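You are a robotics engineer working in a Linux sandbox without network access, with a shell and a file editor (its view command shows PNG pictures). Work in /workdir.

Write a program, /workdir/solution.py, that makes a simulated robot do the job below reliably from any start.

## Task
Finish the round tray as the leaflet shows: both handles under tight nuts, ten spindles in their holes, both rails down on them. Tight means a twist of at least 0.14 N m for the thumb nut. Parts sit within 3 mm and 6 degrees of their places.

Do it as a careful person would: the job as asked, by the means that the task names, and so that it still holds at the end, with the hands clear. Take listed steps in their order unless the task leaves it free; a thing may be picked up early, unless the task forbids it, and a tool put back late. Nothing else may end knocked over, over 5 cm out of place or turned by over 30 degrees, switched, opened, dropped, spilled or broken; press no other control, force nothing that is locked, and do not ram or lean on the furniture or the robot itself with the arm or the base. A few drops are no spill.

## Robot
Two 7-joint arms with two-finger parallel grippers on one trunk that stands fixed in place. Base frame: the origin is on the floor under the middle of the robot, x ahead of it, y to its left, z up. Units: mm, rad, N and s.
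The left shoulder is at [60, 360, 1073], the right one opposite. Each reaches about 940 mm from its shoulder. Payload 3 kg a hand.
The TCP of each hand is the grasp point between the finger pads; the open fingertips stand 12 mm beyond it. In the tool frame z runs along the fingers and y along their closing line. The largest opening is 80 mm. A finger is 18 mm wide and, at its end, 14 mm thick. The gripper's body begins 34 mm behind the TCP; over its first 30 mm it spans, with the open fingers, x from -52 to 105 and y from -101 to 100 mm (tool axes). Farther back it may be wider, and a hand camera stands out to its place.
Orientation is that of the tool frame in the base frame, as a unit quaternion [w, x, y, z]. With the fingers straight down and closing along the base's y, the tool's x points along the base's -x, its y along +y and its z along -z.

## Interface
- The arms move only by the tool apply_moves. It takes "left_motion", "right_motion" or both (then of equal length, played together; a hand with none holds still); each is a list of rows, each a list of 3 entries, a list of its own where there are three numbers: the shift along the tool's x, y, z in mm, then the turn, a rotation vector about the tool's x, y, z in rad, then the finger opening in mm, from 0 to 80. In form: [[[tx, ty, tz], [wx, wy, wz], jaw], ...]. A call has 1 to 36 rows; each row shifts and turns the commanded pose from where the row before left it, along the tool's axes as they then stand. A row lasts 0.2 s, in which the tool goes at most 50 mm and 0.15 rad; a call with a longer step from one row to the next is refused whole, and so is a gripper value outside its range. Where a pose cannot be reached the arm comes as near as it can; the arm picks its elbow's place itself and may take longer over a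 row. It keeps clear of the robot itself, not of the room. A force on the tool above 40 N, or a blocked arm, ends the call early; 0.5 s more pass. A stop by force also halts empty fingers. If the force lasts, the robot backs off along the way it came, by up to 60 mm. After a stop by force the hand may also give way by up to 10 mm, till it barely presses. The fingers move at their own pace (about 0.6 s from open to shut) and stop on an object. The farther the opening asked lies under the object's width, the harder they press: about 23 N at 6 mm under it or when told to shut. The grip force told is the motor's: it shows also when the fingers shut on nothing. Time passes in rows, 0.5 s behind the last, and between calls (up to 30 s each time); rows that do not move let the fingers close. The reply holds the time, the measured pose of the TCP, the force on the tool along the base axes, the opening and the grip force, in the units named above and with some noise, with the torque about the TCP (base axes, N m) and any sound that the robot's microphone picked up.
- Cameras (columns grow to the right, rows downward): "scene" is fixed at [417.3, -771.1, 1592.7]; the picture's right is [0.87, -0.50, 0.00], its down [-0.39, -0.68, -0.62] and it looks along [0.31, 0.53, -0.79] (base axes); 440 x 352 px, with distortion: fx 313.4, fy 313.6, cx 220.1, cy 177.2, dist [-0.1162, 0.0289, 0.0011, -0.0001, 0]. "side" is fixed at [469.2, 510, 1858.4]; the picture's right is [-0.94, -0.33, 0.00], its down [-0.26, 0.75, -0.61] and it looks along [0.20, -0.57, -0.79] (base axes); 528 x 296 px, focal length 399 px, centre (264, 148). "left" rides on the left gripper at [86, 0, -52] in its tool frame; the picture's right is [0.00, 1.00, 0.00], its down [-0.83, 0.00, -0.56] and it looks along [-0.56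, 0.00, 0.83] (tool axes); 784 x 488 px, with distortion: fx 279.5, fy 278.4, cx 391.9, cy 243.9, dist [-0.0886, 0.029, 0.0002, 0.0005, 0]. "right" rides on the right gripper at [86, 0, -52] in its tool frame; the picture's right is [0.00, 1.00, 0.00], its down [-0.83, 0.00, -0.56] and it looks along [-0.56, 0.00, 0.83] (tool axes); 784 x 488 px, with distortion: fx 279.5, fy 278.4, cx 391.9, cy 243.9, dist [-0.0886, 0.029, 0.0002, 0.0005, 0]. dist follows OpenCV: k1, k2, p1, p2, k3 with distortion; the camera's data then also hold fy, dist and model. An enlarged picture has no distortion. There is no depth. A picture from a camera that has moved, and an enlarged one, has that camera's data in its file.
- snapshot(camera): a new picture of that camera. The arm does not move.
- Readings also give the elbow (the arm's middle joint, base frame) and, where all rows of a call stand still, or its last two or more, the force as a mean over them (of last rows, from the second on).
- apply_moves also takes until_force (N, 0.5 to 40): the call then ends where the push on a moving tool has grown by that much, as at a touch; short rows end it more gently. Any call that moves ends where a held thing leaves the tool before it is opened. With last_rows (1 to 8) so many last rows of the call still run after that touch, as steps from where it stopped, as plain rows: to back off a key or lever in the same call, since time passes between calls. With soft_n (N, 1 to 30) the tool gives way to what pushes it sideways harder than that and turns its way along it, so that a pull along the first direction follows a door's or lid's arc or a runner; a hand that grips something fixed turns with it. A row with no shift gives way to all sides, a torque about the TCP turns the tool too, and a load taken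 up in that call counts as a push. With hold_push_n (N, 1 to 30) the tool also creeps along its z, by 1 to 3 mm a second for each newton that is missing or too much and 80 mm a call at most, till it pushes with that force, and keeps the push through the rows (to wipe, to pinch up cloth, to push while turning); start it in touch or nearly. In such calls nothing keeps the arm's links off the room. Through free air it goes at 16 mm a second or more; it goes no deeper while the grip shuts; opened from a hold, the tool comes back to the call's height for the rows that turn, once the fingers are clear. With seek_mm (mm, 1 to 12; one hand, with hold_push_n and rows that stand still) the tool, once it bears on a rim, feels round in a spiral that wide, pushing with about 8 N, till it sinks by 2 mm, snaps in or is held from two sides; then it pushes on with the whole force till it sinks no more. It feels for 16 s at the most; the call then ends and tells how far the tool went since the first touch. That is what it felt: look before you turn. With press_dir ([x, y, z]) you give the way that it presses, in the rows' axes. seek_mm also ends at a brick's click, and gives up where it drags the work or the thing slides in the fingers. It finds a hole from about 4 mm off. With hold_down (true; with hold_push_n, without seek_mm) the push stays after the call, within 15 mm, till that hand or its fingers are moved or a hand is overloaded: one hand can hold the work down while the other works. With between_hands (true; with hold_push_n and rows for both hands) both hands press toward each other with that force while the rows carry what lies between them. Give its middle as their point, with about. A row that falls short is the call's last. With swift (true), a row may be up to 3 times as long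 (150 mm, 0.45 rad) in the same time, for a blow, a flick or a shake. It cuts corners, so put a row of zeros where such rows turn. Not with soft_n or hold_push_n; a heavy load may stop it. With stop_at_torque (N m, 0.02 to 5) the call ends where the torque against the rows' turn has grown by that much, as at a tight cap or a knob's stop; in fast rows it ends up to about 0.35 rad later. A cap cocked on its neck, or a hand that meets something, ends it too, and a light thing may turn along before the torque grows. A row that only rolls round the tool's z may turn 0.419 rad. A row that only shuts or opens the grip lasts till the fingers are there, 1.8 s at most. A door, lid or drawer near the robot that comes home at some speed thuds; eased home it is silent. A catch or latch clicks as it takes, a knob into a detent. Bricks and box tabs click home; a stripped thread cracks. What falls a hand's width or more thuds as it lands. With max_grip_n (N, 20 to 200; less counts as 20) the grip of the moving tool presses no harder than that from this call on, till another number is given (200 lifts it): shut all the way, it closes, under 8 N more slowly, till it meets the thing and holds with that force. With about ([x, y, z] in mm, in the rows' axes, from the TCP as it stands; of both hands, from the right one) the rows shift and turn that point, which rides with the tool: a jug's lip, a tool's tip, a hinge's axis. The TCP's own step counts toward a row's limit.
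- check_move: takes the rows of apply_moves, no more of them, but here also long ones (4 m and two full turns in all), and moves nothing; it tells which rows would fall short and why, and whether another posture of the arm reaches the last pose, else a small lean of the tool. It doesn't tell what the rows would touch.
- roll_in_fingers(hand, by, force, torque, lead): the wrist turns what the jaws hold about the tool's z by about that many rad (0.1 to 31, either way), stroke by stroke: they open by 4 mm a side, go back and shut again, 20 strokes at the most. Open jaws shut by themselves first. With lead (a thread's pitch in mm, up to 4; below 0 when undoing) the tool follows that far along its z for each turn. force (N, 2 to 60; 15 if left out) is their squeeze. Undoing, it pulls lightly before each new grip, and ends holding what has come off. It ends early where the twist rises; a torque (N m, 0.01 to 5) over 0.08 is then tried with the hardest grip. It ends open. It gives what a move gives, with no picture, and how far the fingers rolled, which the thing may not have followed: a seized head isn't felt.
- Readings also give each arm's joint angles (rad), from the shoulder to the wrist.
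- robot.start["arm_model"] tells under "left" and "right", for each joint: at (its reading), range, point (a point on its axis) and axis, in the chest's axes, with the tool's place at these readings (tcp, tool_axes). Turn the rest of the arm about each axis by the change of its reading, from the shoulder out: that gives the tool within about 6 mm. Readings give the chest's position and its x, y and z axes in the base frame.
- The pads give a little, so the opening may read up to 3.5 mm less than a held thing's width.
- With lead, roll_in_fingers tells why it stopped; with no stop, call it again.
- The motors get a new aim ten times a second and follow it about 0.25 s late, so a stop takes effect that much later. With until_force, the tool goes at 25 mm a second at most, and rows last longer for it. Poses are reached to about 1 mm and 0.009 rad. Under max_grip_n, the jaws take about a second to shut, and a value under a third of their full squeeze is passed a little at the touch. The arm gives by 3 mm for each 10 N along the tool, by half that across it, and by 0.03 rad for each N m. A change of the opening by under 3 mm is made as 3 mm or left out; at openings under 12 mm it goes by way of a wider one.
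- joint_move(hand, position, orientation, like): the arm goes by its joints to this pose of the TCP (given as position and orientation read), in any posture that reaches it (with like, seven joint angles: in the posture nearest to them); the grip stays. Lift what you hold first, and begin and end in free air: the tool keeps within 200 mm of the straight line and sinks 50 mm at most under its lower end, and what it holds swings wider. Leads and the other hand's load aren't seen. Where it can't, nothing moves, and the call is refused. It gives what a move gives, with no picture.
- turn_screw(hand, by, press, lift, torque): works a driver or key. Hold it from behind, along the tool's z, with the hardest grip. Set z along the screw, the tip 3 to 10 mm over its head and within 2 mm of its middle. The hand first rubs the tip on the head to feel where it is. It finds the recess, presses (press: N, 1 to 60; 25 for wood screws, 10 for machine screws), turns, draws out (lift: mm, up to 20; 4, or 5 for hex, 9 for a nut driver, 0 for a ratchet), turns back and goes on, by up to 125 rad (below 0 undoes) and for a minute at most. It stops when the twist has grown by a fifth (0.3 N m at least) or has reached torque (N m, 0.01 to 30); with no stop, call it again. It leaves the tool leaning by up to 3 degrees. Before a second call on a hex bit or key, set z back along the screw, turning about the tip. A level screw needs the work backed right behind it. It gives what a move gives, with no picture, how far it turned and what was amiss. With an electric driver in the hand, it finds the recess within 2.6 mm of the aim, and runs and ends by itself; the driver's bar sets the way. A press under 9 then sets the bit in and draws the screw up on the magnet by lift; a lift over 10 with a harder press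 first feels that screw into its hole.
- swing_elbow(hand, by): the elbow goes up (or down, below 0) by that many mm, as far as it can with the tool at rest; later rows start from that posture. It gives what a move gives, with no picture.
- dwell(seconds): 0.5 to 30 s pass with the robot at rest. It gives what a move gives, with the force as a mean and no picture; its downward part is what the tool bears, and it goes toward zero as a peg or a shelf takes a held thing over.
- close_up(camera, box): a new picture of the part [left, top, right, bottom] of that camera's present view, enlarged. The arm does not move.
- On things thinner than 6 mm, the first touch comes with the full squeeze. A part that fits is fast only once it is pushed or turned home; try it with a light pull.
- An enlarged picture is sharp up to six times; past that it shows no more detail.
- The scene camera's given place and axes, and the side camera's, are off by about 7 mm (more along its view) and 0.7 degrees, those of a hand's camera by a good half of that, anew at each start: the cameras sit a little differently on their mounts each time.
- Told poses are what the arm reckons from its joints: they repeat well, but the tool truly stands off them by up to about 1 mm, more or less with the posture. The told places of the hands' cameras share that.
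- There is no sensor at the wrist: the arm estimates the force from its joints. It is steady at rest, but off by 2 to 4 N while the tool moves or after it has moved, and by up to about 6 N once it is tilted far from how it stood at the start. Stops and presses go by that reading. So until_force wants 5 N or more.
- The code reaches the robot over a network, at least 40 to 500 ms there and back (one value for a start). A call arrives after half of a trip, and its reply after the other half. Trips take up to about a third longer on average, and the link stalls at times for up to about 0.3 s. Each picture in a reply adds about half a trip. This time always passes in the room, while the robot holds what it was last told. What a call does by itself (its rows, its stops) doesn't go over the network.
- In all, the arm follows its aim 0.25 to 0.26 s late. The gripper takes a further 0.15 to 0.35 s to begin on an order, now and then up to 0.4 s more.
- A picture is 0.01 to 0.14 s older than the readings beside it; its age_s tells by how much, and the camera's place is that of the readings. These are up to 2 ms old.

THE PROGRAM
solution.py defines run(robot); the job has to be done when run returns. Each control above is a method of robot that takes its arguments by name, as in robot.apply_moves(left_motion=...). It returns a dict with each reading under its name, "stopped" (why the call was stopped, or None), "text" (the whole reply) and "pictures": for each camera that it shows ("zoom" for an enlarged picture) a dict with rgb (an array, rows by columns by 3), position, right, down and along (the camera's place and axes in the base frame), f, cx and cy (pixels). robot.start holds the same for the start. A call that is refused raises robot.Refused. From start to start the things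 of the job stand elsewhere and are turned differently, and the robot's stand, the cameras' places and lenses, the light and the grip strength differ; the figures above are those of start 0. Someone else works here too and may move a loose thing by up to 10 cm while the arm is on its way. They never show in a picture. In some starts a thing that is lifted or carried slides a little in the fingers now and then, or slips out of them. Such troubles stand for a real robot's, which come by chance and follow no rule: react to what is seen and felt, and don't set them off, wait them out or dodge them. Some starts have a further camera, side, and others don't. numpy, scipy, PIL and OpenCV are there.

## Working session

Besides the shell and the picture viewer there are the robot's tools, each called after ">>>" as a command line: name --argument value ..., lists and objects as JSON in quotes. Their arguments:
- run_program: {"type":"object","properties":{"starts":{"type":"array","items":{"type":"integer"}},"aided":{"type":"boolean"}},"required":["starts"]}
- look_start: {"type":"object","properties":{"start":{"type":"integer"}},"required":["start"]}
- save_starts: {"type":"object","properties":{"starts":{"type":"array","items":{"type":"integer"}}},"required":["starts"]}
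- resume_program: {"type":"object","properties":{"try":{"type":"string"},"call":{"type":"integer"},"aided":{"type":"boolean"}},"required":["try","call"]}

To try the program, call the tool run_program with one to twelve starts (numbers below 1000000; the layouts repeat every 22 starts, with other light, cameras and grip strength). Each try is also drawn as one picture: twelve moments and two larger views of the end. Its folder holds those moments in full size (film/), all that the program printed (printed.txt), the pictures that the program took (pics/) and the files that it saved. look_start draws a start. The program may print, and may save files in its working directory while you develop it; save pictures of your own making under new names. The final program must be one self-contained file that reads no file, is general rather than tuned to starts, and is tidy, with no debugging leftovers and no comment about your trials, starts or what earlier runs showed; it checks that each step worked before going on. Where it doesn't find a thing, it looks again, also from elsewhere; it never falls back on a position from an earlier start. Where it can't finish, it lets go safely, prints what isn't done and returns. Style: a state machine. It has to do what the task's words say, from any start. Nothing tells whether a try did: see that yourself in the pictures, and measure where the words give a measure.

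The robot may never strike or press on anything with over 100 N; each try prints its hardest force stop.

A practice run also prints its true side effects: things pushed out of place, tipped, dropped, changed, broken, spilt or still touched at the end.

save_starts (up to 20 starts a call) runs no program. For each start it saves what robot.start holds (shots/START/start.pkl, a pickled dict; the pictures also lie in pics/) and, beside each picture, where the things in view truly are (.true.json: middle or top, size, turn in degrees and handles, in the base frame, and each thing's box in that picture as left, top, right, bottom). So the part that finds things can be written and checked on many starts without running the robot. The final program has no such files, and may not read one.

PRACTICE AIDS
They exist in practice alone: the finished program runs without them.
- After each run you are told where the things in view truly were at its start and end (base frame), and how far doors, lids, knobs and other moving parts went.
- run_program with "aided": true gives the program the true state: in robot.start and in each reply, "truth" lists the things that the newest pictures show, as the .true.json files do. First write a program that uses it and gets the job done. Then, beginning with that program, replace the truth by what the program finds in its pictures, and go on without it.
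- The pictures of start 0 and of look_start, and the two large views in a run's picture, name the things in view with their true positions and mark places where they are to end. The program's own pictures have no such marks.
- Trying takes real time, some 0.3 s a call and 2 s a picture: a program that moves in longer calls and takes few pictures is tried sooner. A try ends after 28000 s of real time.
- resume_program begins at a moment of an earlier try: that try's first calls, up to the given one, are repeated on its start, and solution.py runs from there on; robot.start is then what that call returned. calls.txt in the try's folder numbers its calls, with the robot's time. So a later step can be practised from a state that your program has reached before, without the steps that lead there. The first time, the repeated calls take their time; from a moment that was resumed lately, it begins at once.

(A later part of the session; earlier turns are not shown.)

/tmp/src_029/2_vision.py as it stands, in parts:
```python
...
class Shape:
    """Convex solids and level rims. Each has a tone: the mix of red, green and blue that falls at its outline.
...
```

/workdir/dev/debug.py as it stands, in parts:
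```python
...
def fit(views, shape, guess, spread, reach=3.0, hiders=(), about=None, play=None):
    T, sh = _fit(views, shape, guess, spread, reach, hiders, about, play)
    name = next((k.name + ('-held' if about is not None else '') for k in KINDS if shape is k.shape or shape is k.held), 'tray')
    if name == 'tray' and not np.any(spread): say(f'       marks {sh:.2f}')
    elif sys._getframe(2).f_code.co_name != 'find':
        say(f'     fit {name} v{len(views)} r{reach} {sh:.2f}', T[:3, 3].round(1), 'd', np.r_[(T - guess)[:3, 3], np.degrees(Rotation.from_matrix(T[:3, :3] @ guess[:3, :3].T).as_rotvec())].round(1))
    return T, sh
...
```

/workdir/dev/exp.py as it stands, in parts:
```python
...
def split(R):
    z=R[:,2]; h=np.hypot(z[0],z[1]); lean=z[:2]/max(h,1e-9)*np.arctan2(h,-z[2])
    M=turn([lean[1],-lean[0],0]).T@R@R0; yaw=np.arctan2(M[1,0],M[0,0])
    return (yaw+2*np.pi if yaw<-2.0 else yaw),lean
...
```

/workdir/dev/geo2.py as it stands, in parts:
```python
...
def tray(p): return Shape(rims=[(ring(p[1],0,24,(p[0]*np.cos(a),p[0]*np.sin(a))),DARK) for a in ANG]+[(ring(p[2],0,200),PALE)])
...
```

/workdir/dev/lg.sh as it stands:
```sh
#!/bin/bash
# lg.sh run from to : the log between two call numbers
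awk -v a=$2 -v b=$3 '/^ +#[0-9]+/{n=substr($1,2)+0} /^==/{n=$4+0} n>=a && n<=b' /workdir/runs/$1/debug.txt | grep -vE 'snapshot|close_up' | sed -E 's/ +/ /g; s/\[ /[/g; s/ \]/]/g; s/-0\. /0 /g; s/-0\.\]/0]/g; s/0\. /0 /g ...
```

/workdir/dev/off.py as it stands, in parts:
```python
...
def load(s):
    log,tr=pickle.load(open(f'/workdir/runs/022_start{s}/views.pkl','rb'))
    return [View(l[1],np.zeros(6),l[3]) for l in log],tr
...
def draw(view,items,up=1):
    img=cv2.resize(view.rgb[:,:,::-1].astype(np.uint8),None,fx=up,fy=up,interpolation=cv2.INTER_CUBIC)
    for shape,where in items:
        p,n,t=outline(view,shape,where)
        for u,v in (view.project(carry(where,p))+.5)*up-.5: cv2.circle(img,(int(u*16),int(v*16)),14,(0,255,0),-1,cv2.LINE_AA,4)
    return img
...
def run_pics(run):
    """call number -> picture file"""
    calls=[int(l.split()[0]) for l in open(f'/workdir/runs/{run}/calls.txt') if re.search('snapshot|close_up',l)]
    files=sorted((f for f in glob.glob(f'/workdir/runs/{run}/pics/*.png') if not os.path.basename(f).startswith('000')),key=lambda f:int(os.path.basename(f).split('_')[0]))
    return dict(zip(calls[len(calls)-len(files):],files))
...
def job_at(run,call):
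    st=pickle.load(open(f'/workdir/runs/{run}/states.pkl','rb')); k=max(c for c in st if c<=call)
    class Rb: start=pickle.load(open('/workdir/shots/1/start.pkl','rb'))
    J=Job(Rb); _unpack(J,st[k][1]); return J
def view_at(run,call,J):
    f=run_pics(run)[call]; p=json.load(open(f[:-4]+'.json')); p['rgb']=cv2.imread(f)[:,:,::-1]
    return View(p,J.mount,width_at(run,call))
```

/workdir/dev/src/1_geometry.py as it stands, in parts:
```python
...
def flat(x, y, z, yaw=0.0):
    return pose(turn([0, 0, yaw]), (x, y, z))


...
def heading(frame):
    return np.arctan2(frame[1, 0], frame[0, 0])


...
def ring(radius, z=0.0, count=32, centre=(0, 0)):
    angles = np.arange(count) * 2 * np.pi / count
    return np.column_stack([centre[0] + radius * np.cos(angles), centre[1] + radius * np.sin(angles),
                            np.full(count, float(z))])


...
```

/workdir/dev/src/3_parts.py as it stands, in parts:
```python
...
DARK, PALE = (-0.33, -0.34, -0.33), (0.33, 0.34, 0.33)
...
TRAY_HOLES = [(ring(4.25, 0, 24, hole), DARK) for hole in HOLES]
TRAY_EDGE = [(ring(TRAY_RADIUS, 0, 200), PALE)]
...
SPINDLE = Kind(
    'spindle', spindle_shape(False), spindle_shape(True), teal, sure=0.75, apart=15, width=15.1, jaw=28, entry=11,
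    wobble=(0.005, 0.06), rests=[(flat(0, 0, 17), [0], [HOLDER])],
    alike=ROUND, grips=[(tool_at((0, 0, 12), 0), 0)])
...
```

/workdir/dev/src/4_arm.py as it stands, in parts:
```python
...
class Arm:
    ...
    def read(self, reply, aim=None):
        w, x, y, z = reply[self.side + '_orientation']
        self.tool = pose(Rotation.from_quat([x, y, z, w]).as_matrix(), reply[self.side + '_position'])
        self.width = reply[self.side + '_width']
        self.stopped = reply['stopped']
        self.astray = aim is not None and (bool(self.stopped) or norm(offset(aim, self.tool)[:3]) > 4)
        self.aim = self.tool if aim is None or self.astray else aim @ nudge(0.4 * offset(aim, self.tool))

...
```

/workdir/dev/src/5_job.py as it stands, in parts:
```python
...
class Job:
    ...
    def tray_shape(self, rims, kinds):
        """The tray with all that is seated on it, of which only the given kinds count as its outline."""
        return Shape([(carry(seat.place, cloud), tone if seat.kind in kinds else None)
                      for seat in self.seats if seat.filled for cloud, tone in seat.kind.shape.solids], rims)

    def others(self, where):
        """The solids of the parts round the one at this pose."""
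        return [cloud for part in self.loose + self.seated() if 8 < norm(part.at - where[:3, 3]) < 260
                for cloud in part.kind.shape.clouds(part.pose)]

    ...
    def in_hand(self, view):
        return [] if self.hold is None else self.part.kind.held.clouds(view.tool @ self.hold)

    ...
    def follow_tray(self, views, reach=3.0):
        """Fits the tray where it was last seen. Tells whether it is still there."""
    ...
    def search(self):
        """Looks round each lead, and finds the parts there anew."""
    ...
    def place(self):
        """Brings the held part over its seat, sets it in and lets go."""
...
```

View /tmp/v1.png

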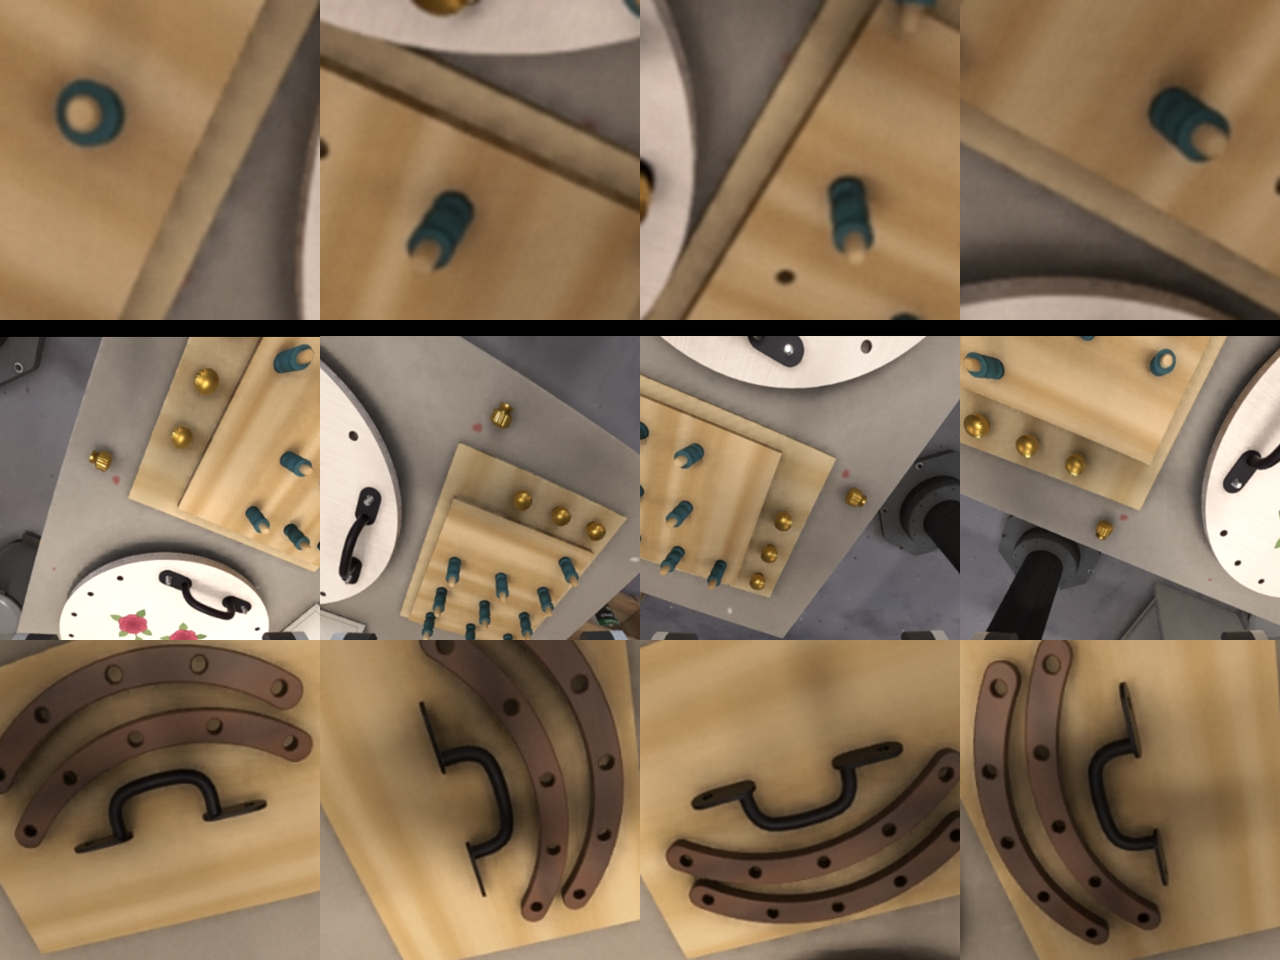

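```bash
cd /workdir && cat > /tmp/v2.py <<'E'
exec(open('/workdir/dev/off.py').read())
from PIL import Image
P=run_pics('037_start39'); a=[c for c in P if c>820][:4]; b=[c for c in P if c>881][:4]
ims=[cv2.imread(P[c]) for c in (a[1],a[3],b[1],b[3])]
cv2.imwrite('/tmp/v2.png',np.vstack([np.hstack(ims[:2]),np.hstack(ims[2:])]))
P=run_pics('037_start41'); a=[c for c in P if c>668][:4]
ims=[cv2.resize(cv2.imread(P[c]),None,fx=.6,fy=.6) for c in a]
cv2.imwrite('/tmp/v3.png',np.vstack([np.hstack(ims[:2]),np.hstack(ims[2:])]))
E
python3 /tmp/v2.py; dev/lg.sh 037_start39 566 686 170 | grep -vE 'marks' | cut -c1-140 | head -70
```

```text
 #566 t1263 n7 [706.4 101.9 770.8] y0.78 [0.04 0.04] f [0 0.8 1.] w 28.1 
 #567 t1264 n2 [706.4 101.9 770.9] y0.78 [0.04 0.04] f [0 0.6 0.8] w 15.0 g24 
== LIFT call 567 t1264 cpu41 far spindle 4 try1
 #568 t1266 n5 [705.9 101.7 785.9] y0.78 [0.04 0.04] f [0 -0.5 -0.6] w 15.0 g24 
== PLACE call 568 t1266 cpu41 far spindle 4 try1
 #569 t1268 n5 [705.4 102.4 866.1] y0.78 [0.04 0.04] f [0.5 0.5 0.2] w 15.0 g24 
 #570 t1271 n14 [811.2 -189. 867.3] y1.58 [0 0.06] f [-0.8 0.1 0.6] w 15.0 g24 
 fit spindle-held v2 r2.5 0.99 [810.7 -188.5 854.7] d [-0.6 0.2 0.1 -0.6 -0.1 0]
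 fit tray v1 r4.0 0.81 [677.7 -239.1 759.5] d [-0.2 0.3 -0.5 0 0 0]
 #573 t1276 n15 [811.8 -188.9 813.4] y1.58 [0 0.07] f [-0.6 0.4 1.2] w 15.0 g24 
 fit spindle-held v2 r2.5 0.99 [811.1 -188.5 800.6] d [0 -0.1 0 0 -0.1 0]
 fit tray v1 r2.0 0.83 [678. -236.9 759.5] d [0.3 2.2 -0.4 0 0 -0.8]
 #576 t1279 n5 [812.5 -188.5 803.6] y1.57 [0 0.07] f [0 -0.2 1.] w 15.0 g24 
 #577 t1281 n11 [812.3 -188.7 799.6] y1.57 [0 0.07] f [0 0 1.1] w 15.0 g24 STOP row 7 : the force on the tool changed by as much as was aske
 fit spindle-held v2 r2.5 1.00 [812. -188.5 786.9] d [-0.1 -0.1 0.1 0.2 0.1 0]
 #580 t1283 n2 [812.6 -188.3 803.1] y1.57 [0 0.07] f [-1.2 -0.4 0.3] w 15.0 g24 
 #581 t1285 n5 [814.1 -187.7 811.7] y1.57 [0 0.06] f [-0.3 0.6 0.7] w 15.0 g24 
 fit spindle-held v2 r2.5 1.00 [813.3 -187.7 798.9] d [0 0 0 0 0.1 0]
 fit tray v1 r2.0 0.81 [678. -236.9 759.3] d [0 0 -0.7 0 0 -0.1]
 #584 t1288 n5 [813.4 -188.2 803.1] y1.57 [0 0.06] f [0.2 -0.2 1.] w 15.0 g24 
 #585 t1290 n11 [813.1 -188. 799.7] y1.57 [0 0.06] f [-1. 0.1 2.3] w 15.0 g24 STOP row 6 : the force on the tool changed by as much as was a
 fit spindle-held v2 r2.5 1.00 [812.5 -188.3 787.2] d [0 0 0 0 0 0]
 #588 t1292 n2 [813.2 -188.2 802.] y1.57 [0 0.06] f [-0.8 0.4 0.3] w 15.0 g24 
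 #589 t1294 n5 [813.5 -188.3 811.8] y1.57 [0 0.07] f [-0.8 0.7 0.4] w 15.0 g24 
 fit spindle-held v2 r2.5 0.99 [813. -188.5 799.4] d [0 0 0 0 0 0]
 fit tray v1 r2.0 0.82 [678.3 -237. 759.6] d [0.2 -0.1 -0.4 0 0 0]
 #592 t1296 n5 [814.1 -187.1 803.] y1.57 [0 0.07] f [-1.3 -0.5 0.8] w 15.0 g24 
 #593 t1299 n11 [814.3 -187.4 800.7] y1.57 [0 0.07] f [-0.1 0 0.3] w 15.0 g24 STOP row 8 : the force on the tool changed by as much as was a
 fit spindle-held v2 r2.5 1.00 [813.8 -187.1 788.2] d [0.1 0 0 -0.1 0 0]
 #596 t1301 n2 [814.6 -187.2 803.3] y1.57 [0 0.07] f [-0.6 0.3 0.2] w 15.0 g24 
 #597 t1303 n5 [813.5 -188.7 811.7] y1.57 [0 0.06] f [-0.1 0.7 0.2] w 15.0 g24 
 fit spindle-held v2 r2.5 0.99 [812.7 -188.9 799.] d [-0.1 0 0 0.1 0 0]
 fit tray v1 r2.0 0.85 [678.1 -237. 759.3] d [-0.2 -0.1 -0.7 0 0 0]
 #600 t1305 n5 [813.1 -189.9 802.7] y1.57 [0 0.06] f [-1.2 -0.3 1.1] w 15.0 g24 
 #601 t1308 n11 [812.9 -189.7 800] y1.57 [0 0.06] f [-0.2 0.1 1.6] w 15.0 g23 STOP row 7 : the force on the tool changed by as much as was a
 fit spindle-held v2 r2.5 1.00 [812.3 -189.8 787.7] d [0 0 0 0 0 0]
 #604 t1310 n2 [813.2 -189.6 802.3] y1.57 [0 0.06] f [0 -0.6 0.6] w 15.0 g24 
 #605 t1311 n5 [813.6 -188.4 812.1] y1.56 [0 0.07] f [0.4 0.1 -0.6] w 15.0 g24 
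 fit spindle-held v2 r2.5 1.00 [812.9 -188.4 799.5] d [0 0 0 0.1 0 0]
 fit tray v1 r2.0 0.81 [678.1 -236.8 759.4] d [0 0.3 -0.6 0 0 0]
 #608 t1314 n5 [812.5 -188.6 802.8] y1.56 [0 0.07] f [-0.6 0.3 2.2] w 15.0 g24 
 #609 t1317 n10 [812.4 -188.4 798.9] y1.56 [0 0.07] f [0.2 -0.3 1.7] w 15.0 g24 STOP row 8 : the force on the tool changed by as much as was
 fit spindle-held v2 r2.5 1.00 [811.6 -188.4 786.4] d [0 0.1 0.1 -0.2 0 0]
 #612 t1319 n2 [812.5 -188.3 802.6] y1.56 [0 0.07] f [-0.5 -0.2 -0.2] w 15.0 g24 
 #613 t1320 n5 [813.3 -188. 811.7] y1.57 [0 0.07] f [0.1 0.3 1.4] w 15.0 g24 
 fit spindle-held v2 r2.5 0.99 [812.8 -187.8 799.1] d [0 -0.1 0 0 0 0]
 fit tray v1 r2.0 0.83 [678.2 -236.8 759.4] d [0.1 0 -0.6 0 0 0]
 #616 t1323 n5 [814.2 -188. 803.] y1.57 [0 0.07] f [-0.4 0.3 1.2] w 15.0 g24 
 #617 t1326 n11 [814.9 -188.1 801.] y1.57 [0 0.07] f [-1. -0.8 1.7] w 15.0 g24 STOP row 7 : the force on the tool changed by as much as was 
 fit spindle-held v2 r2.5 1.00 [814.2 -187.9 788.2] d [0 0 0 0 0 0]
 #620 t1327 n1 [813.9 -188.3 801.9] y1.57 [0 0.07] f [-0.7 0.7 0.8] w 15.0 g24 
 #621 t1329 n4 [813.9 -188.5 866.5] y1.57 [0 0.07] f [-1.3 1. 0.4] w 15.0 g23 
 #622 t1330 n4 [813.8 -188.3 865.7] y1.56 [0 0.07] f [-0.1 1.2 1.4] w 15.0 g24 
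 fit spindle-held v2 r2.5 0.99 [813.3 -188.1 853.4] d [0 0 0 0 0 0]
 fit tray v1 r4.0 0.81 [677.6 -239.1 759.7] d [-0.6 -2.3 -0.3 0 0 0.9]
 #625 t1335 n14 [811.7 -188. 812.1] y1.58 [0 0.07] f [0.2 0.5 1.4] w 15.0 g24 
 fit spindle-held v2 r2.5 1.00 [810.8 -188. 799.7] d [0 0 0 0 0 0]
 fit tray v1 r2.0 0.80 [678. -237.3 759.6] d [0.5 1.8 -0.4 0 0 -0.7]
 #628 t1338 n5 [813.2 -188. 802.9] y1.57 [0 0.07] f [0.5 -0.3 2.1] w 15.0 g24 
 #629 t1340 n11 [812.6 -187.9 799.7] y1.57 [0 0.07] f [-0.8 0.1 2.3] w 15.0 g24 STOP row 8 : the force on the tool changed by as much as was
 fit spindle-held v2 r2.5 1.00 [812. -187.9 787.1] d [0 0 0.1 -0.1 0 0]
 #632 t1342 n2 [812.9 -187.8 802.4] y1.57 [0 0.07] f [-0.5 1.3 0.2] w 15.0 g24 
 #633 t1344 n5 [813.9 -188.7 811.7] y1.56 [0 0.07] f [0.5 0.5 1.4] w 15.0 g24 
 fit spindle-held v2 r2.5 0.99 [813.1 -188.7 799.2] d [0 0 0 0.1 0 0]
 fit tray v1 r2.0 0.81 [678.1 -237. 759.3] d [0 0.2 -0.7 0 0 -0.2]
 #636 t1347 n5 [813.8 -188.7 802.9] y1.56 [0 0.07] f [0.2 1. 1.] w 15.0 g24 
 #637 t1349 n11 [814.1 -189. 800.7] y1.56 [0 0.07] f [0 1.2 1.2] w 15.0 g24 STOP row 8 : the force on the tool changed by as much as was ask
 fit spindle-held v2 r2.5 1.00 [813.4 -188.9 788.3] d [0 -0.1 0 0 0 0]
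 #640 t1351 n1 [813.8 -188.7 802.1] y1.56 [0 0.07] f [-0.2 -0.1 1.3] w 15.0 g24 
 #641 t1353 n5 [813.2 -188. 811.6] y1.57 [0 0.06] f [0 0.9 0.3] w 15.0 g24 
```

View /tmp/v2.png

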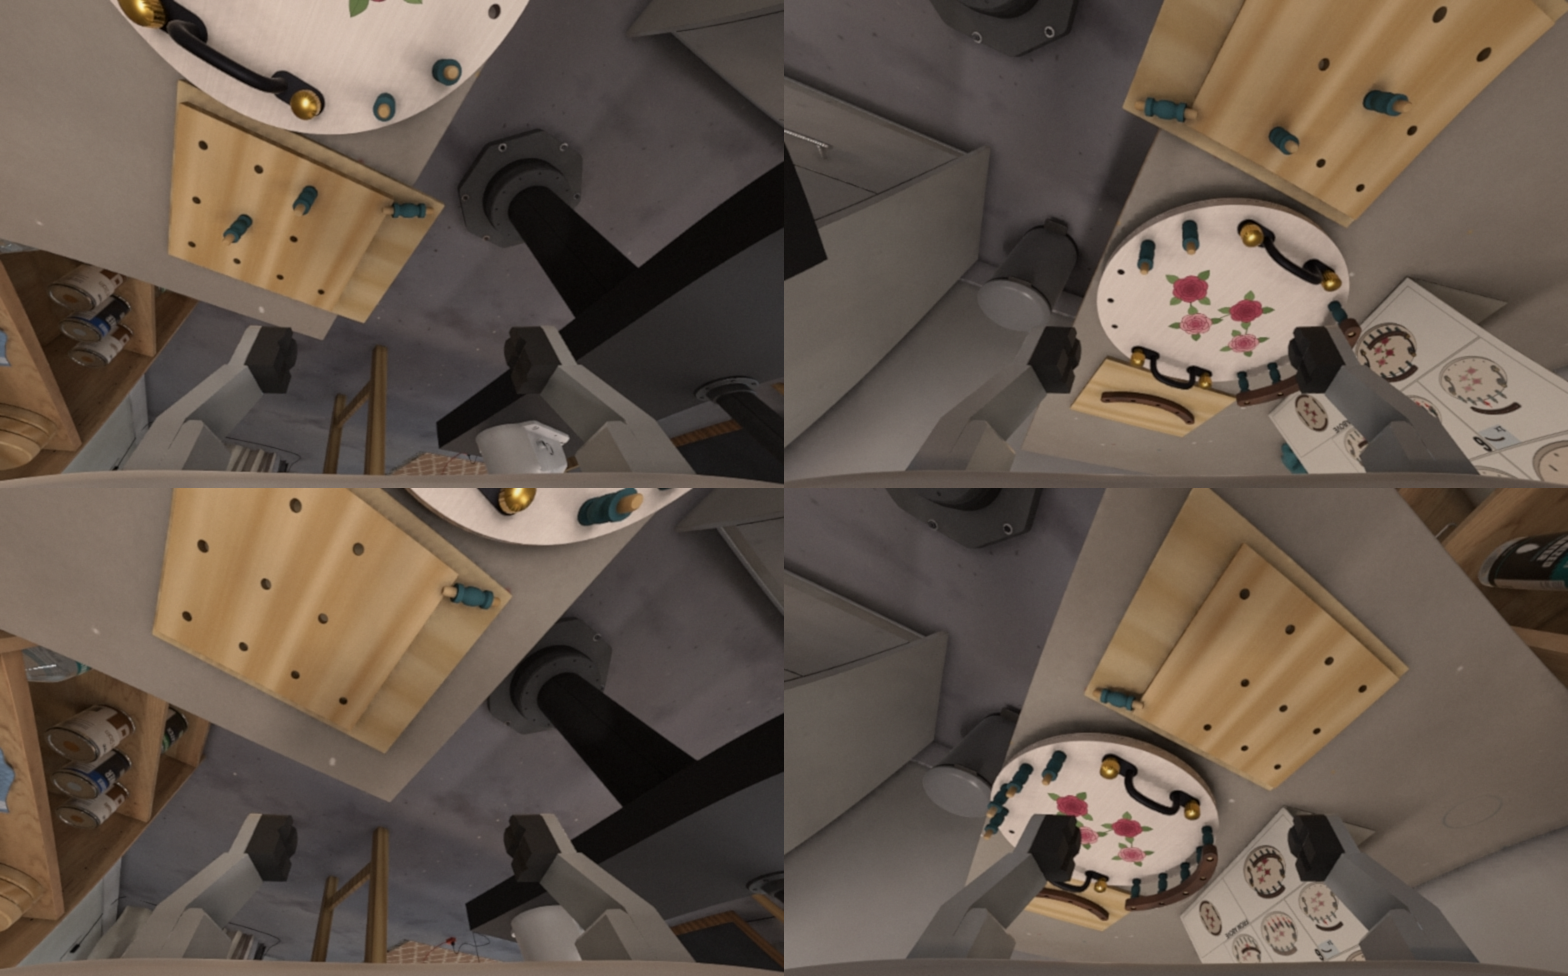

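View /tmp/v3.png

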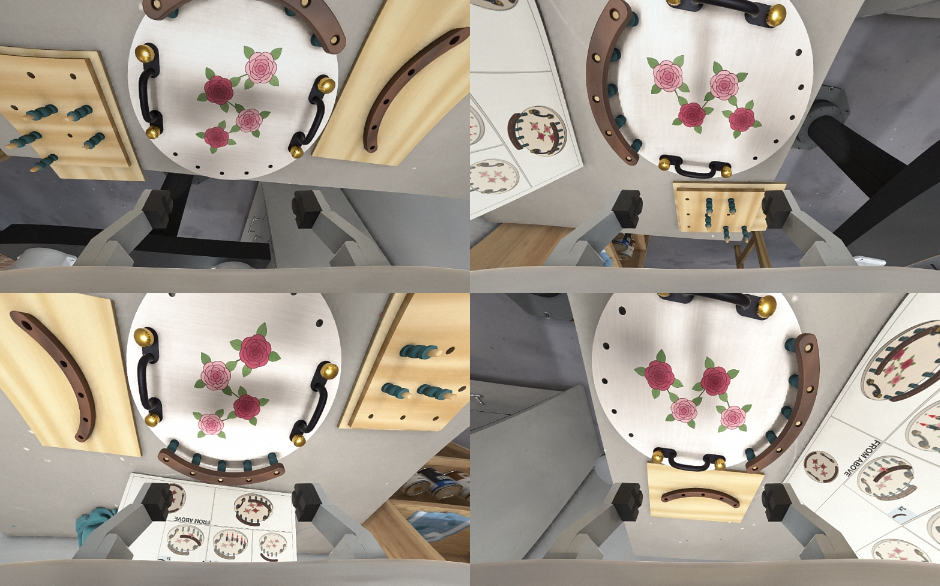

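```bash
cd /workdir && cat > /tmp/v4.py <<'E'
exec(open('/workdir/dev/off.py').read())
run='037_start39'; J=job_at(run,568); ims=[]
for c in (574,):
    v=view_at(run,c,J); J.tray=flat(677.7,-239.1,759.5,heading(J.tray))
    ims.append(draw(v,[(J.tray_shape(TRAY_HOLES+TRAY_EDGE,[SPINDLE]),J.tray)],up=2))
cv2.imwrite('/tmp/v4.png',ims[0][:800])
E
python3 /tmp/v4.py;  dev/lg.sh 037_start39 641 686 170 | grep -E 'fit|==|STOP|marks' | cut -c1-110 | tail -28;  dev/lg.sh 037_start39 540 560 170 | grep -E 'fit tray|==|marks' | cut -c1-110
```

```text
 fit spindle-held v2 r2.5 0.99 [812.3 -188.3 799.1] d [0 0.1 0 0 0 0]
 fit tray v1 r2.0 0.82 [678.1 -237. 759.4] d [0 0 -0.5 0 0 0]
 marks 0.87
 #645 t1358 n11 [812.9 -187.7 799.8] y1.57 [0 0.07] f [-0.4 -0.7 1.] w 15.0 g24 STOP row 8 : the force on the 
 fit spindle-held v2 r2.5 1.00 [812.4 -187.8 787.2] d [0 -0.1 0 -0.1 0 0]
 fit spindle-held v2 r2.5 0.99 [813.5 -187.8 799.2] d [0 0 0 0 0 0]
 fit tray v1 r2.0 0.81 [678.4 -236.9 759.4] d [0.3 0.1 -0.6 0 0 0]
 marks 0.89
 #653 t1367 n10 [814.7 -189.5 800.9] y1.57 [0 0.07] f [0 0.9 1.1] w 15.0 g24 STOP row 6 : the force on the too
 fit spindle-held v2 r2.5 1.00 [813.9 -189.4 788.2] d [0 0.1 0 0 0 0]
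 fit spindle-held v2 r2.5 0.99 [812.6 -188.3 798.9] d [0 -0.1 0 0 0 0]
 fit tray v1 r2.0 0.81 [678. -236.7 759.3] d [-0.3 0.2 -0.7 0 0 0]
 marks 0.88
 #662 t1379 n18 [812.4 -188.3 790] y1.57 [0 0.07] f [-1.2 1.2 0.1] w 15.0 g24 STOP row 11 : the force on the t
 fit spindle-held v2 r2.5 1.00 [812. -188.4 777.2] d [0.1 0 0 0 0 0]
== CHECK call 666 t1383 cpu46 far spindle 4 try1
 fit tray v1 r3.0 0.69 [677.9 -238.3 759.4] d [-0.1 -1.5 -0.6 0 0 0.5]
 marks 0.64
 fit tray v4 r7.0 0.96 [678.1 -240.5 760] d [0.1 0.3 0 0 0 0.7]
 marks 0.93
 fit tray v4 r3.0 0.96 [678.1 -240.5 760] d [0 0 0 0 0 0]
 marks 0.93
 fit spindle v4 r4.0 1.00 [812.4 -189.6 777.5] d [0.5 0.2 0.6 0.3 -0.6 0]
== CHOOSE call 686 t1423 cpu48 far spindle 4 try0
== PICK call 686 t1423 cpu48 far spindle 5 try0
== LIFT call 541 t1220 cpu40 far spindle 3 try1
== PLACE call 542 t1222 cpu40 far spindle 3 try1
 fit tray v1 r4.0 0.95 [677.7 -239.4 759.8] d [0.1 -0.5 -0.2 0 0 -0.1]
 marks 0.94
 fit tray v1 r2.0 0.99 [677.7 -239.3 760.2] d [0 0.1 0.3 0 0 0]
 marks 1.00
== CHECK call 556 t1245 cpu41 far spindle 3 try1
 fit tray v1 r3.0 0.91 [677.9 -239.4 760] d [0.2 0 0 0 0 0]
 marks 0.88
== CHOOSE call 559 t1248 cpu41 far spindle 3 try0
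== PICK call 559 t1248 cpu41 far spindle 4 try0
```

View /tmp/v4.png

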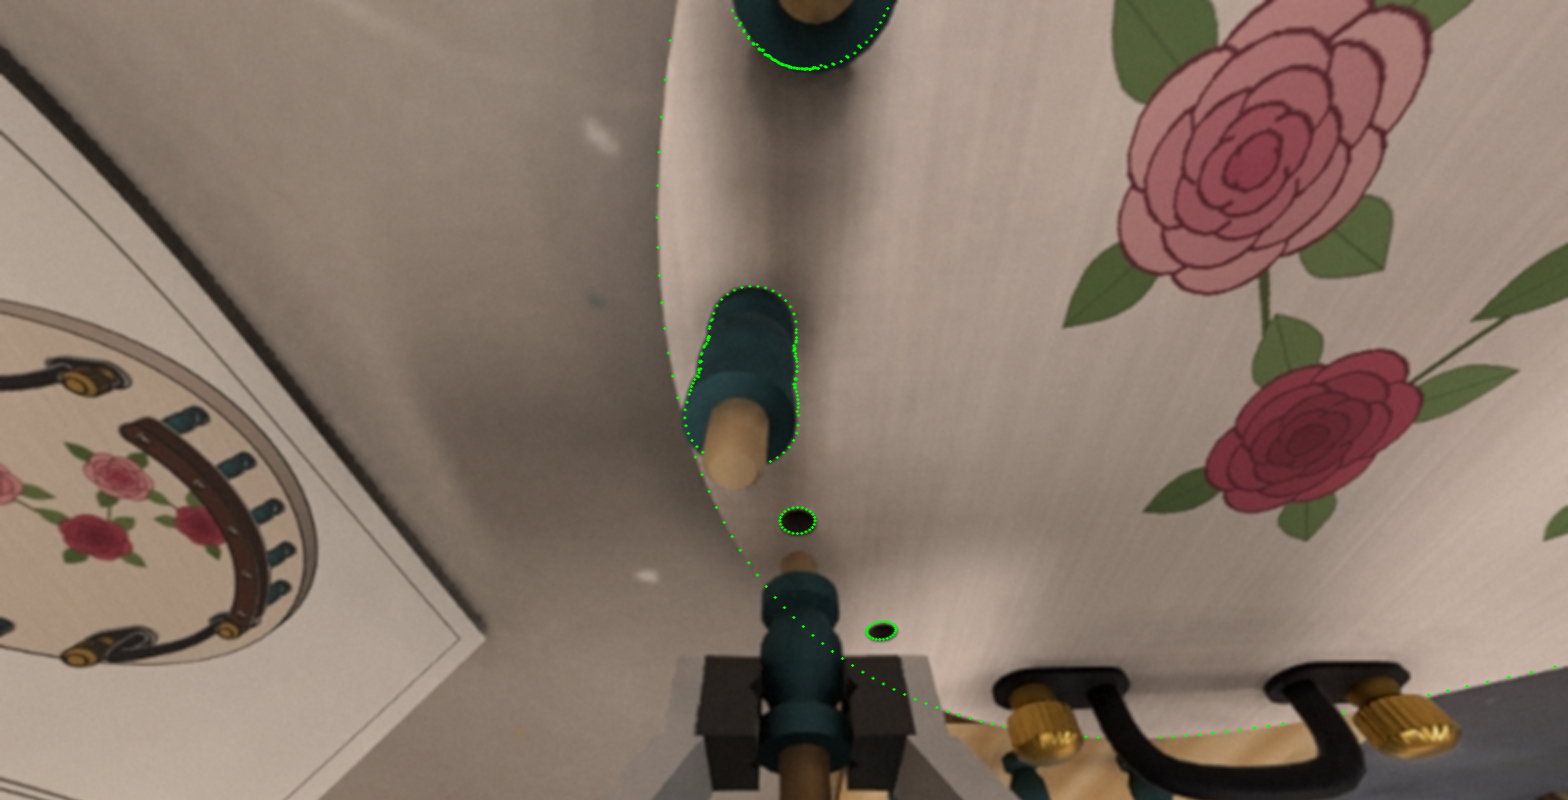

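```bash
cd /workdir && cat > /tmp/r1.py <<'E'
import glob,re,os
for f in sorted(glob.glob('/workdir/runs/*/debug.txt')):
    L=open(f,errors='ignore').read().split('\n'); i=0
    for i,l in enumerate(L):
        if l.startswith('== PLACE') and 'rail' in l:
            j=i+1
            while j<len(L) and not L[j].startswith('=='): j+=1
            mv=[m for m in L[i:j] if re.match(r'\s+#\d+ t',m)]
            fits=[m for m in L[i:j] if 'fit rail-held' in m]; tr=[m for m in L[i:j] if 'fit tray' in m]
            def z(m): return float(re.findall(r'\[([^\]]*)\]',m)[0].split()[2])
            def fz(m): return float(re.search(r' f \[([^\]]*)\]',m)[1].split()[2])
            try: print(f.split('/')[3],l.split()[6],'n',len(mv),'gap %.1f'%(z(fits[-1])-z(tr[-1])-34),' '.join('%.1f/%.0f%s'%(z(m),fz(m),'S' if 'STOP' in m else '') for m in mv[-4:]),L[j][:10] if j<len(L) else '', 'HEARD' if any('heard' in m for m in mv) else '')
            except Exception as e: print(f,e)
E
python3 /tmp/r1.py; grep -a -l "left the tool" runs/*/debug.txt; grep -a "left the tool" runs/*/debug.txt | cut -c1-130 | grep -v 037_ | head -20
```

```text
029_start0 far n 9 gap 0.6 822.0/1 808.9/2 808.8/2 808.8/2 == CHECK c 
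029_start3 far n 13 gap 0.7 822.9/1 810.8/0 810.8/0 810.8/1 == CHECK c 
029_start3 near n 8 gap 0.6 823.3/0 810.1/1 810.1/1 809.6/1 == CHECK c 
034_start29 far n 7 gap 0.6 823.0/-1 809.5/0 809.5/0 809.5/0 == CHECK c 
034_start29 near n 7 gap 0.8 823.7/-1 810.2/-1 810.3/-1 810.3/-1 == CHECK c 
034_start31 far n 7 gap 0.6 824.1/2 810.4/0 810.4/0 810.4/1 == CHECK c 
034_start32 far n 7 gap 0.6 823.2/0 810.2/1 810.2/1 810.2/2 == CHECK c 
034_start32 near n 7 gap 0.0 822.8/-1 809.3/-0 809.3/-0 809.4/0 == CHECK c 
034_start33 far n 7 gap 0.4 822.8/1 809.2/1 809.2/1 809.3/1 == CHECK c 
034_start33 near n 7 gap 0.0 822.1/-0 808.7/1 808.7/1 808.7/1 == CHECK c 
034_start35 far n 7 gap 0.1 824.2/-0 810.0/0 810.1/0 810.1/0 == CHECK c 
037_start37 far n 8 gap -17.4 810.8/0 809.2/1S 809.2/1 809.2/0 == CHECK c 
037_start37 near n 8 gap -0.3 811.5/-1 809.7/1S 809.7/0 809.9/-1 == CHECK c 
037_start38 far n 8 gap 0.5 810.8/-0 809.6/1S 809.6/1 809.6/1 == CHECK c 
037_start38 near n 8 gap 22.9 811.3/0 808.3/0S 808.2/-0 808.1/-0 == SEARCH  HEARD
037_start39 far n 8 gap 0.9 810.9/1 810.2/3S 810.2/2 810.2/2 == CHECK c 
037_start41 far n 12 gap -0.1 812.8/-1 810.5/-1S 811.1/-0 810.0/-1 == CHECK c 
037_start42 far n 8 gap 0.4 810.2/1 808.9/0S 808.8/0 808.8/0 == CHECK c 
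037_start42 near n 8 gap -0.4 812.3/1 809.7/3S 809.7/2 809.7/2 == CHECK c 
037_start44 far n 8 gap 0.6 811.0/-1 809.4/-0S 809.5/-0 809.5/-1 == CHECK c 
037_start44 near n 8 gap -0.1 810.7/0 808.6/2S 808.6/2 808.6/1 == CHECK c 
runs/025_start2/debug.txt
runs/035_start35/debug.txt
runs/037_start38/debug.txt
runs/037_start39/debug.txt
runs/037_start40/debug.txt
runs/037_start41/debug.txt
runs/037_start43/debug.txt
runs/025_start2/debug.txt:  #160 t384 apply n30 [ 631.5 -144.5  781.2] y-0.45 [0.   0.01] f [-1.8  3.3  0.9] w 0.0 q6 0.55 STOP st
runs/025_start2/debug.txt:  #224 t521 apply n30 [ 696.6 -131.8  783.1] y-1.73 [0.   0.01] f [-1.6  1.6  2.4] w 0.0 q6 0.70 STOP st
runs/035_start35/debug.txt:  #420 t732 apply n5 [607.4 108.3 862.3] y2.09 [ 0. -0.] f [-1.2 -0.4 -1. ] w 0.0 g18 STOP stopped in r
runs/035_start35/debug.txt:  #440 t772 apply n5 [605.8 108.7 834.7] y2.09 [-0. -0.] f [-1.1  0.3 -0.4] w 0.0 g18 STOP stopped in r
runs/035_start35/debug.txt:  #543 t932 apply n16 [ 813.6 -229.   950.3] y1.43 [-0.    0.01] f [-1.3  1.2 -1.1] w 0.0 g18 STOP stop
```

```bash
cd /workdir && cat /tmp/h1.py; echo ------; cat /tmp/x3.py; cat dev/ed.py; grep -a -B1 -A12 'PLACE.*far rail' runs/037_start37/debug.txt | tail -3 | cut -c1-150; dev/lg.sh 037_start37 630 660 120 | grep -a 'rail-held' | tail -13
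```

```text
def HOOK(job, state):
    if state is State.CHOOSE and not job.seats[0].done:
        for s in job.seats[:12]: s.done = True
    if state is State.CHOOSE and job.seats[13].done and len(job.racked()) > 1:
        keep = min(job.racked(), key=lambda p: norm(p.at - job.anchor))
        job.loose = [p for p in job.loose if p.kind is not SPINDLE or p is keep]
        job.obstacles = (lambda f: lambda but: f(but))(job.obstacles) if 0 else None
        del job.obstacles
    if state is State.CHOOSE and job.seats[14].done: return State.LEAVE
    return state
------
TOTAL = [0]; rng = np.random.default_rng(int(abs(time.time()*1000)) % 100000); _out = open('cyc.txt', 'w')
def press(job, way, g):
    arm = job.arm; zs = []
    for _ in range(4):
        before = arm.tool[2, 3]
        if way == 0: ok = arm.move(raised(arm.aim, -1.2), step=0.4, rest=1, until_force=5) and before - arm.tool[2, 3] > 0.4
        else: ok = arm.move(raised(arm.aim, -3.6), step=0.4, until_force=5)
        zs.append(round(arm.tool[2, 3] - g, 1))
        if not ok: break
    return zs, bool(arm.stopped)
_ins = Job.insert
def _insert(self):
    ok = _ins(self)
    if ok: print('first', *press(self, 1, self.seat_pose()[2, 3]), file=_out, flush=True)
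    return ok
Job.insert = _insert
def HOOK(job, state):
    if state is State.CHOOSE and not job.seats[0].done:
        for s in job.seats[:12]: s.done = True
    if state is State.CHECK:
        arm = job.arm; r = job.robot; base = arm.tool.copy(); last = {}
        rd = arm.read
        def read(reply, aim=None): last['t'] = reply['text']; last['f'] = np.array(reply['right_ft_force']); rd(reply, aim)
        arm.read = read
        for n in range(14):
            if TOTAL[0] >= 42: return None
            TOTAL[0] += 1
            arm.move(base, rest=1, jaw=28); arm.set_jaw(0); g = arm.tool.copy()
            if not job.holding(): print('LOST', n, file=_out, flush=True); return None
            want = np.r_[rng.uniform(-.5, .5), rng.uniform(-.4, .4), -rng.uniform(0, 1.6)]
            arm.move(g @ nudge([0, 0, -4, 0, 0, 0]), g @ nudge([*want, 0, 0, 0]), step=1.2, rest=2); z0 = arm.tool[2, 3] - g[2, 3]; f0 = last['f'][2]
            zs, st = press(job, n % 2, g[2, 3]); f1 = last['f'][2]
            arm.move(arm.tool, rest=1); z2 = arm.tool[2, 3] - g[2, 3]; f2 = last['f'][2]
            arm.set_jaw(28); thud = 'thud' in last['t']
            print('AB'[n % 2], '%.1f' % z0, zs, 'S' if st else '-', 'z %.1f %.1f' % (z2, arm.tool[2, 3] - g[2, 3]), 'f', f0, f1, f2, last['f'][2], 'THUD' if thud else '', file=_out, flush=True)
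            if thud: return None
        del arm.read
    return state
class Ed:
    def __init__(s,name): s.p='/workdir/dev/'+name; s.s=open(s.p).read()
    def rep(s,a,b):
        assert s.s.count(a)==1,(s.s.count(a),a); s.s=s.s.replace(a,b)
    def between(s,a,b,new):
        i=s.s.index(a); j=s.s.index(b,i+1) if b else len(s.s); s.s=s.s[:i]+new+s.s[j:]
    def __enter__(s): return s
    def __exit__(s,t,*a):
        if t is None: open(s.p,'w').write(s.s)
     fit tray v1 r2.0 0.94 [ 683.3 -271.7  759.9] d [ 0.2  0.5  0.2 -0.  -0.  -0. ]
       marks 0.93
  #694 t1418 apply n5 [ 813.8 -329.5  822.3] y1.16 [ 0. -0.] f [-2.1  0.1  1.7] w 19.9 g32  
```

```bash
cd /workdir && cat > /tmp/c1.py <<'E'
exec(open('/workdir/dev/off.py').read())
HOLE=Shape(rims=[(ring(4.25,0,24),DARK)])
for s in (37,38,39,41,42,44):
    run=f'037_start{s}'; st=pickle.load(open(f'/workdir/runs/{run}/states.pkl','rb')); P=run_pics(run); ks=sorted(st); out=[]
    L=open(f'/workdir/runs/{run}/debug.txt').read()
    for k,nk in zip(ks,ks[1:]):
        if st[k][0]!='PLACE': continue
        J=job_at(run,k)
        if J.seat.kind is not SPINDLE: continue
        c=[c for c in P if k<c<nk]
        if len(c)<4: continue
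        v0=view_at(run,c[0],J); J.follow_tray([v0],4.0); v=view_at(run,c[2],J); J.follow_tray([v],2.0)
        hole=J.tray@flat(*J.seat.place[:2,3],0)
        f,sh=fit([v],HOLE,hole,(1.5,1.5,0,0,0,0),2.0,J.in_hand(v)+J.others(hole))
        d=(f-hole)[:3,3]@v.tool[:3,:3]
        out.append('%s%s(%.1f,%.1f|%.2f)%s'%(J.seat.name[0],J.seat.name[-1],d[0],d[1],sh,'' if len(c)<=6 else '*%d'%((len(c)-2)//4)))
    print(s,' '.join(out))
E
python3 /tmp/c1.py
```

```text
37 f1(-0.0,0.0|1.00) f2(0.2,-0.1|1.00)*2 f3(0.2,0.0|1.00) f4(0.1,0.0|1.00)*2 f5(0.0,0.1|1.00) n1(-0.1,0.0|1.00) n2(0.0,0.2|1.00) n3(0.1,-0.0|1.00)*2 n4(0.1,0.1|1.00) n5(0.0,0.3|1.00)
38 f1(-0.0,-0.1|1.00) f2(-0.1,-0.2|1.00) f3(-0.3,-0.0|1.00) f4(-0.4,0.2|1.00)*2 f5(-0.3,0.1|1.00) n1(-0.0,0.1|1.00) n2(-0.0,0.0|1.00) n3(0.1,0.1|1.00) n4(0.1,0.1|1.00) n5(0.0,0.1|1.00)
39 f1(-0.0,-0.0|1.00) f2(0.3,-0.1|1.00) f3(0.1,-0.2|1.00) f4(-0.3,1.2|1.00)*11 f5(-0.4,0.2|1.00) n1(-0.1,0.0|1.00) n2(-0.1,-0.1|1.00) n3(-0.1,-0.1|1.00) n4(0.0,0.1|1.00)
41 f1(0.1,-0.2|1.00) f2(-0.2,-0.2|1.00) f3(-0.0,-0.1|1.00) f4(0.1,-0.2|1.00) f5(-0.0,-0.2|1.00)
42 f1(0.2,0.0|1.00) f2(0.4,0.0|1.00)*4 f3(0.1,-0.1|1.00) f4(-0.1,-0.1|1.00) f5(-0.0,0.2|1.00) n1(-0.1,0.1|1.00) n2(0.1,0.2|1.00)*2 n3(0.1,0.2|1.00) n4(0.3,0.1|1.00) n5(0.1,0.3|1.00)
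44 f1(0.1,-0.1|1.00) f2(-0.4,-0.3|1.00) f3(0.0,-0.1|1.00) f4(-0.4,0.7|1.00)*2 f5(-0.3,0.2|1.00) n1(-0.1,-0.0|1.00) n2(-0.1,-0.0|1.00) n3(-0.0,0.0|1.00) n4(-0.0,0.1|1.00) n5(0.0,0.0|1.00)
```

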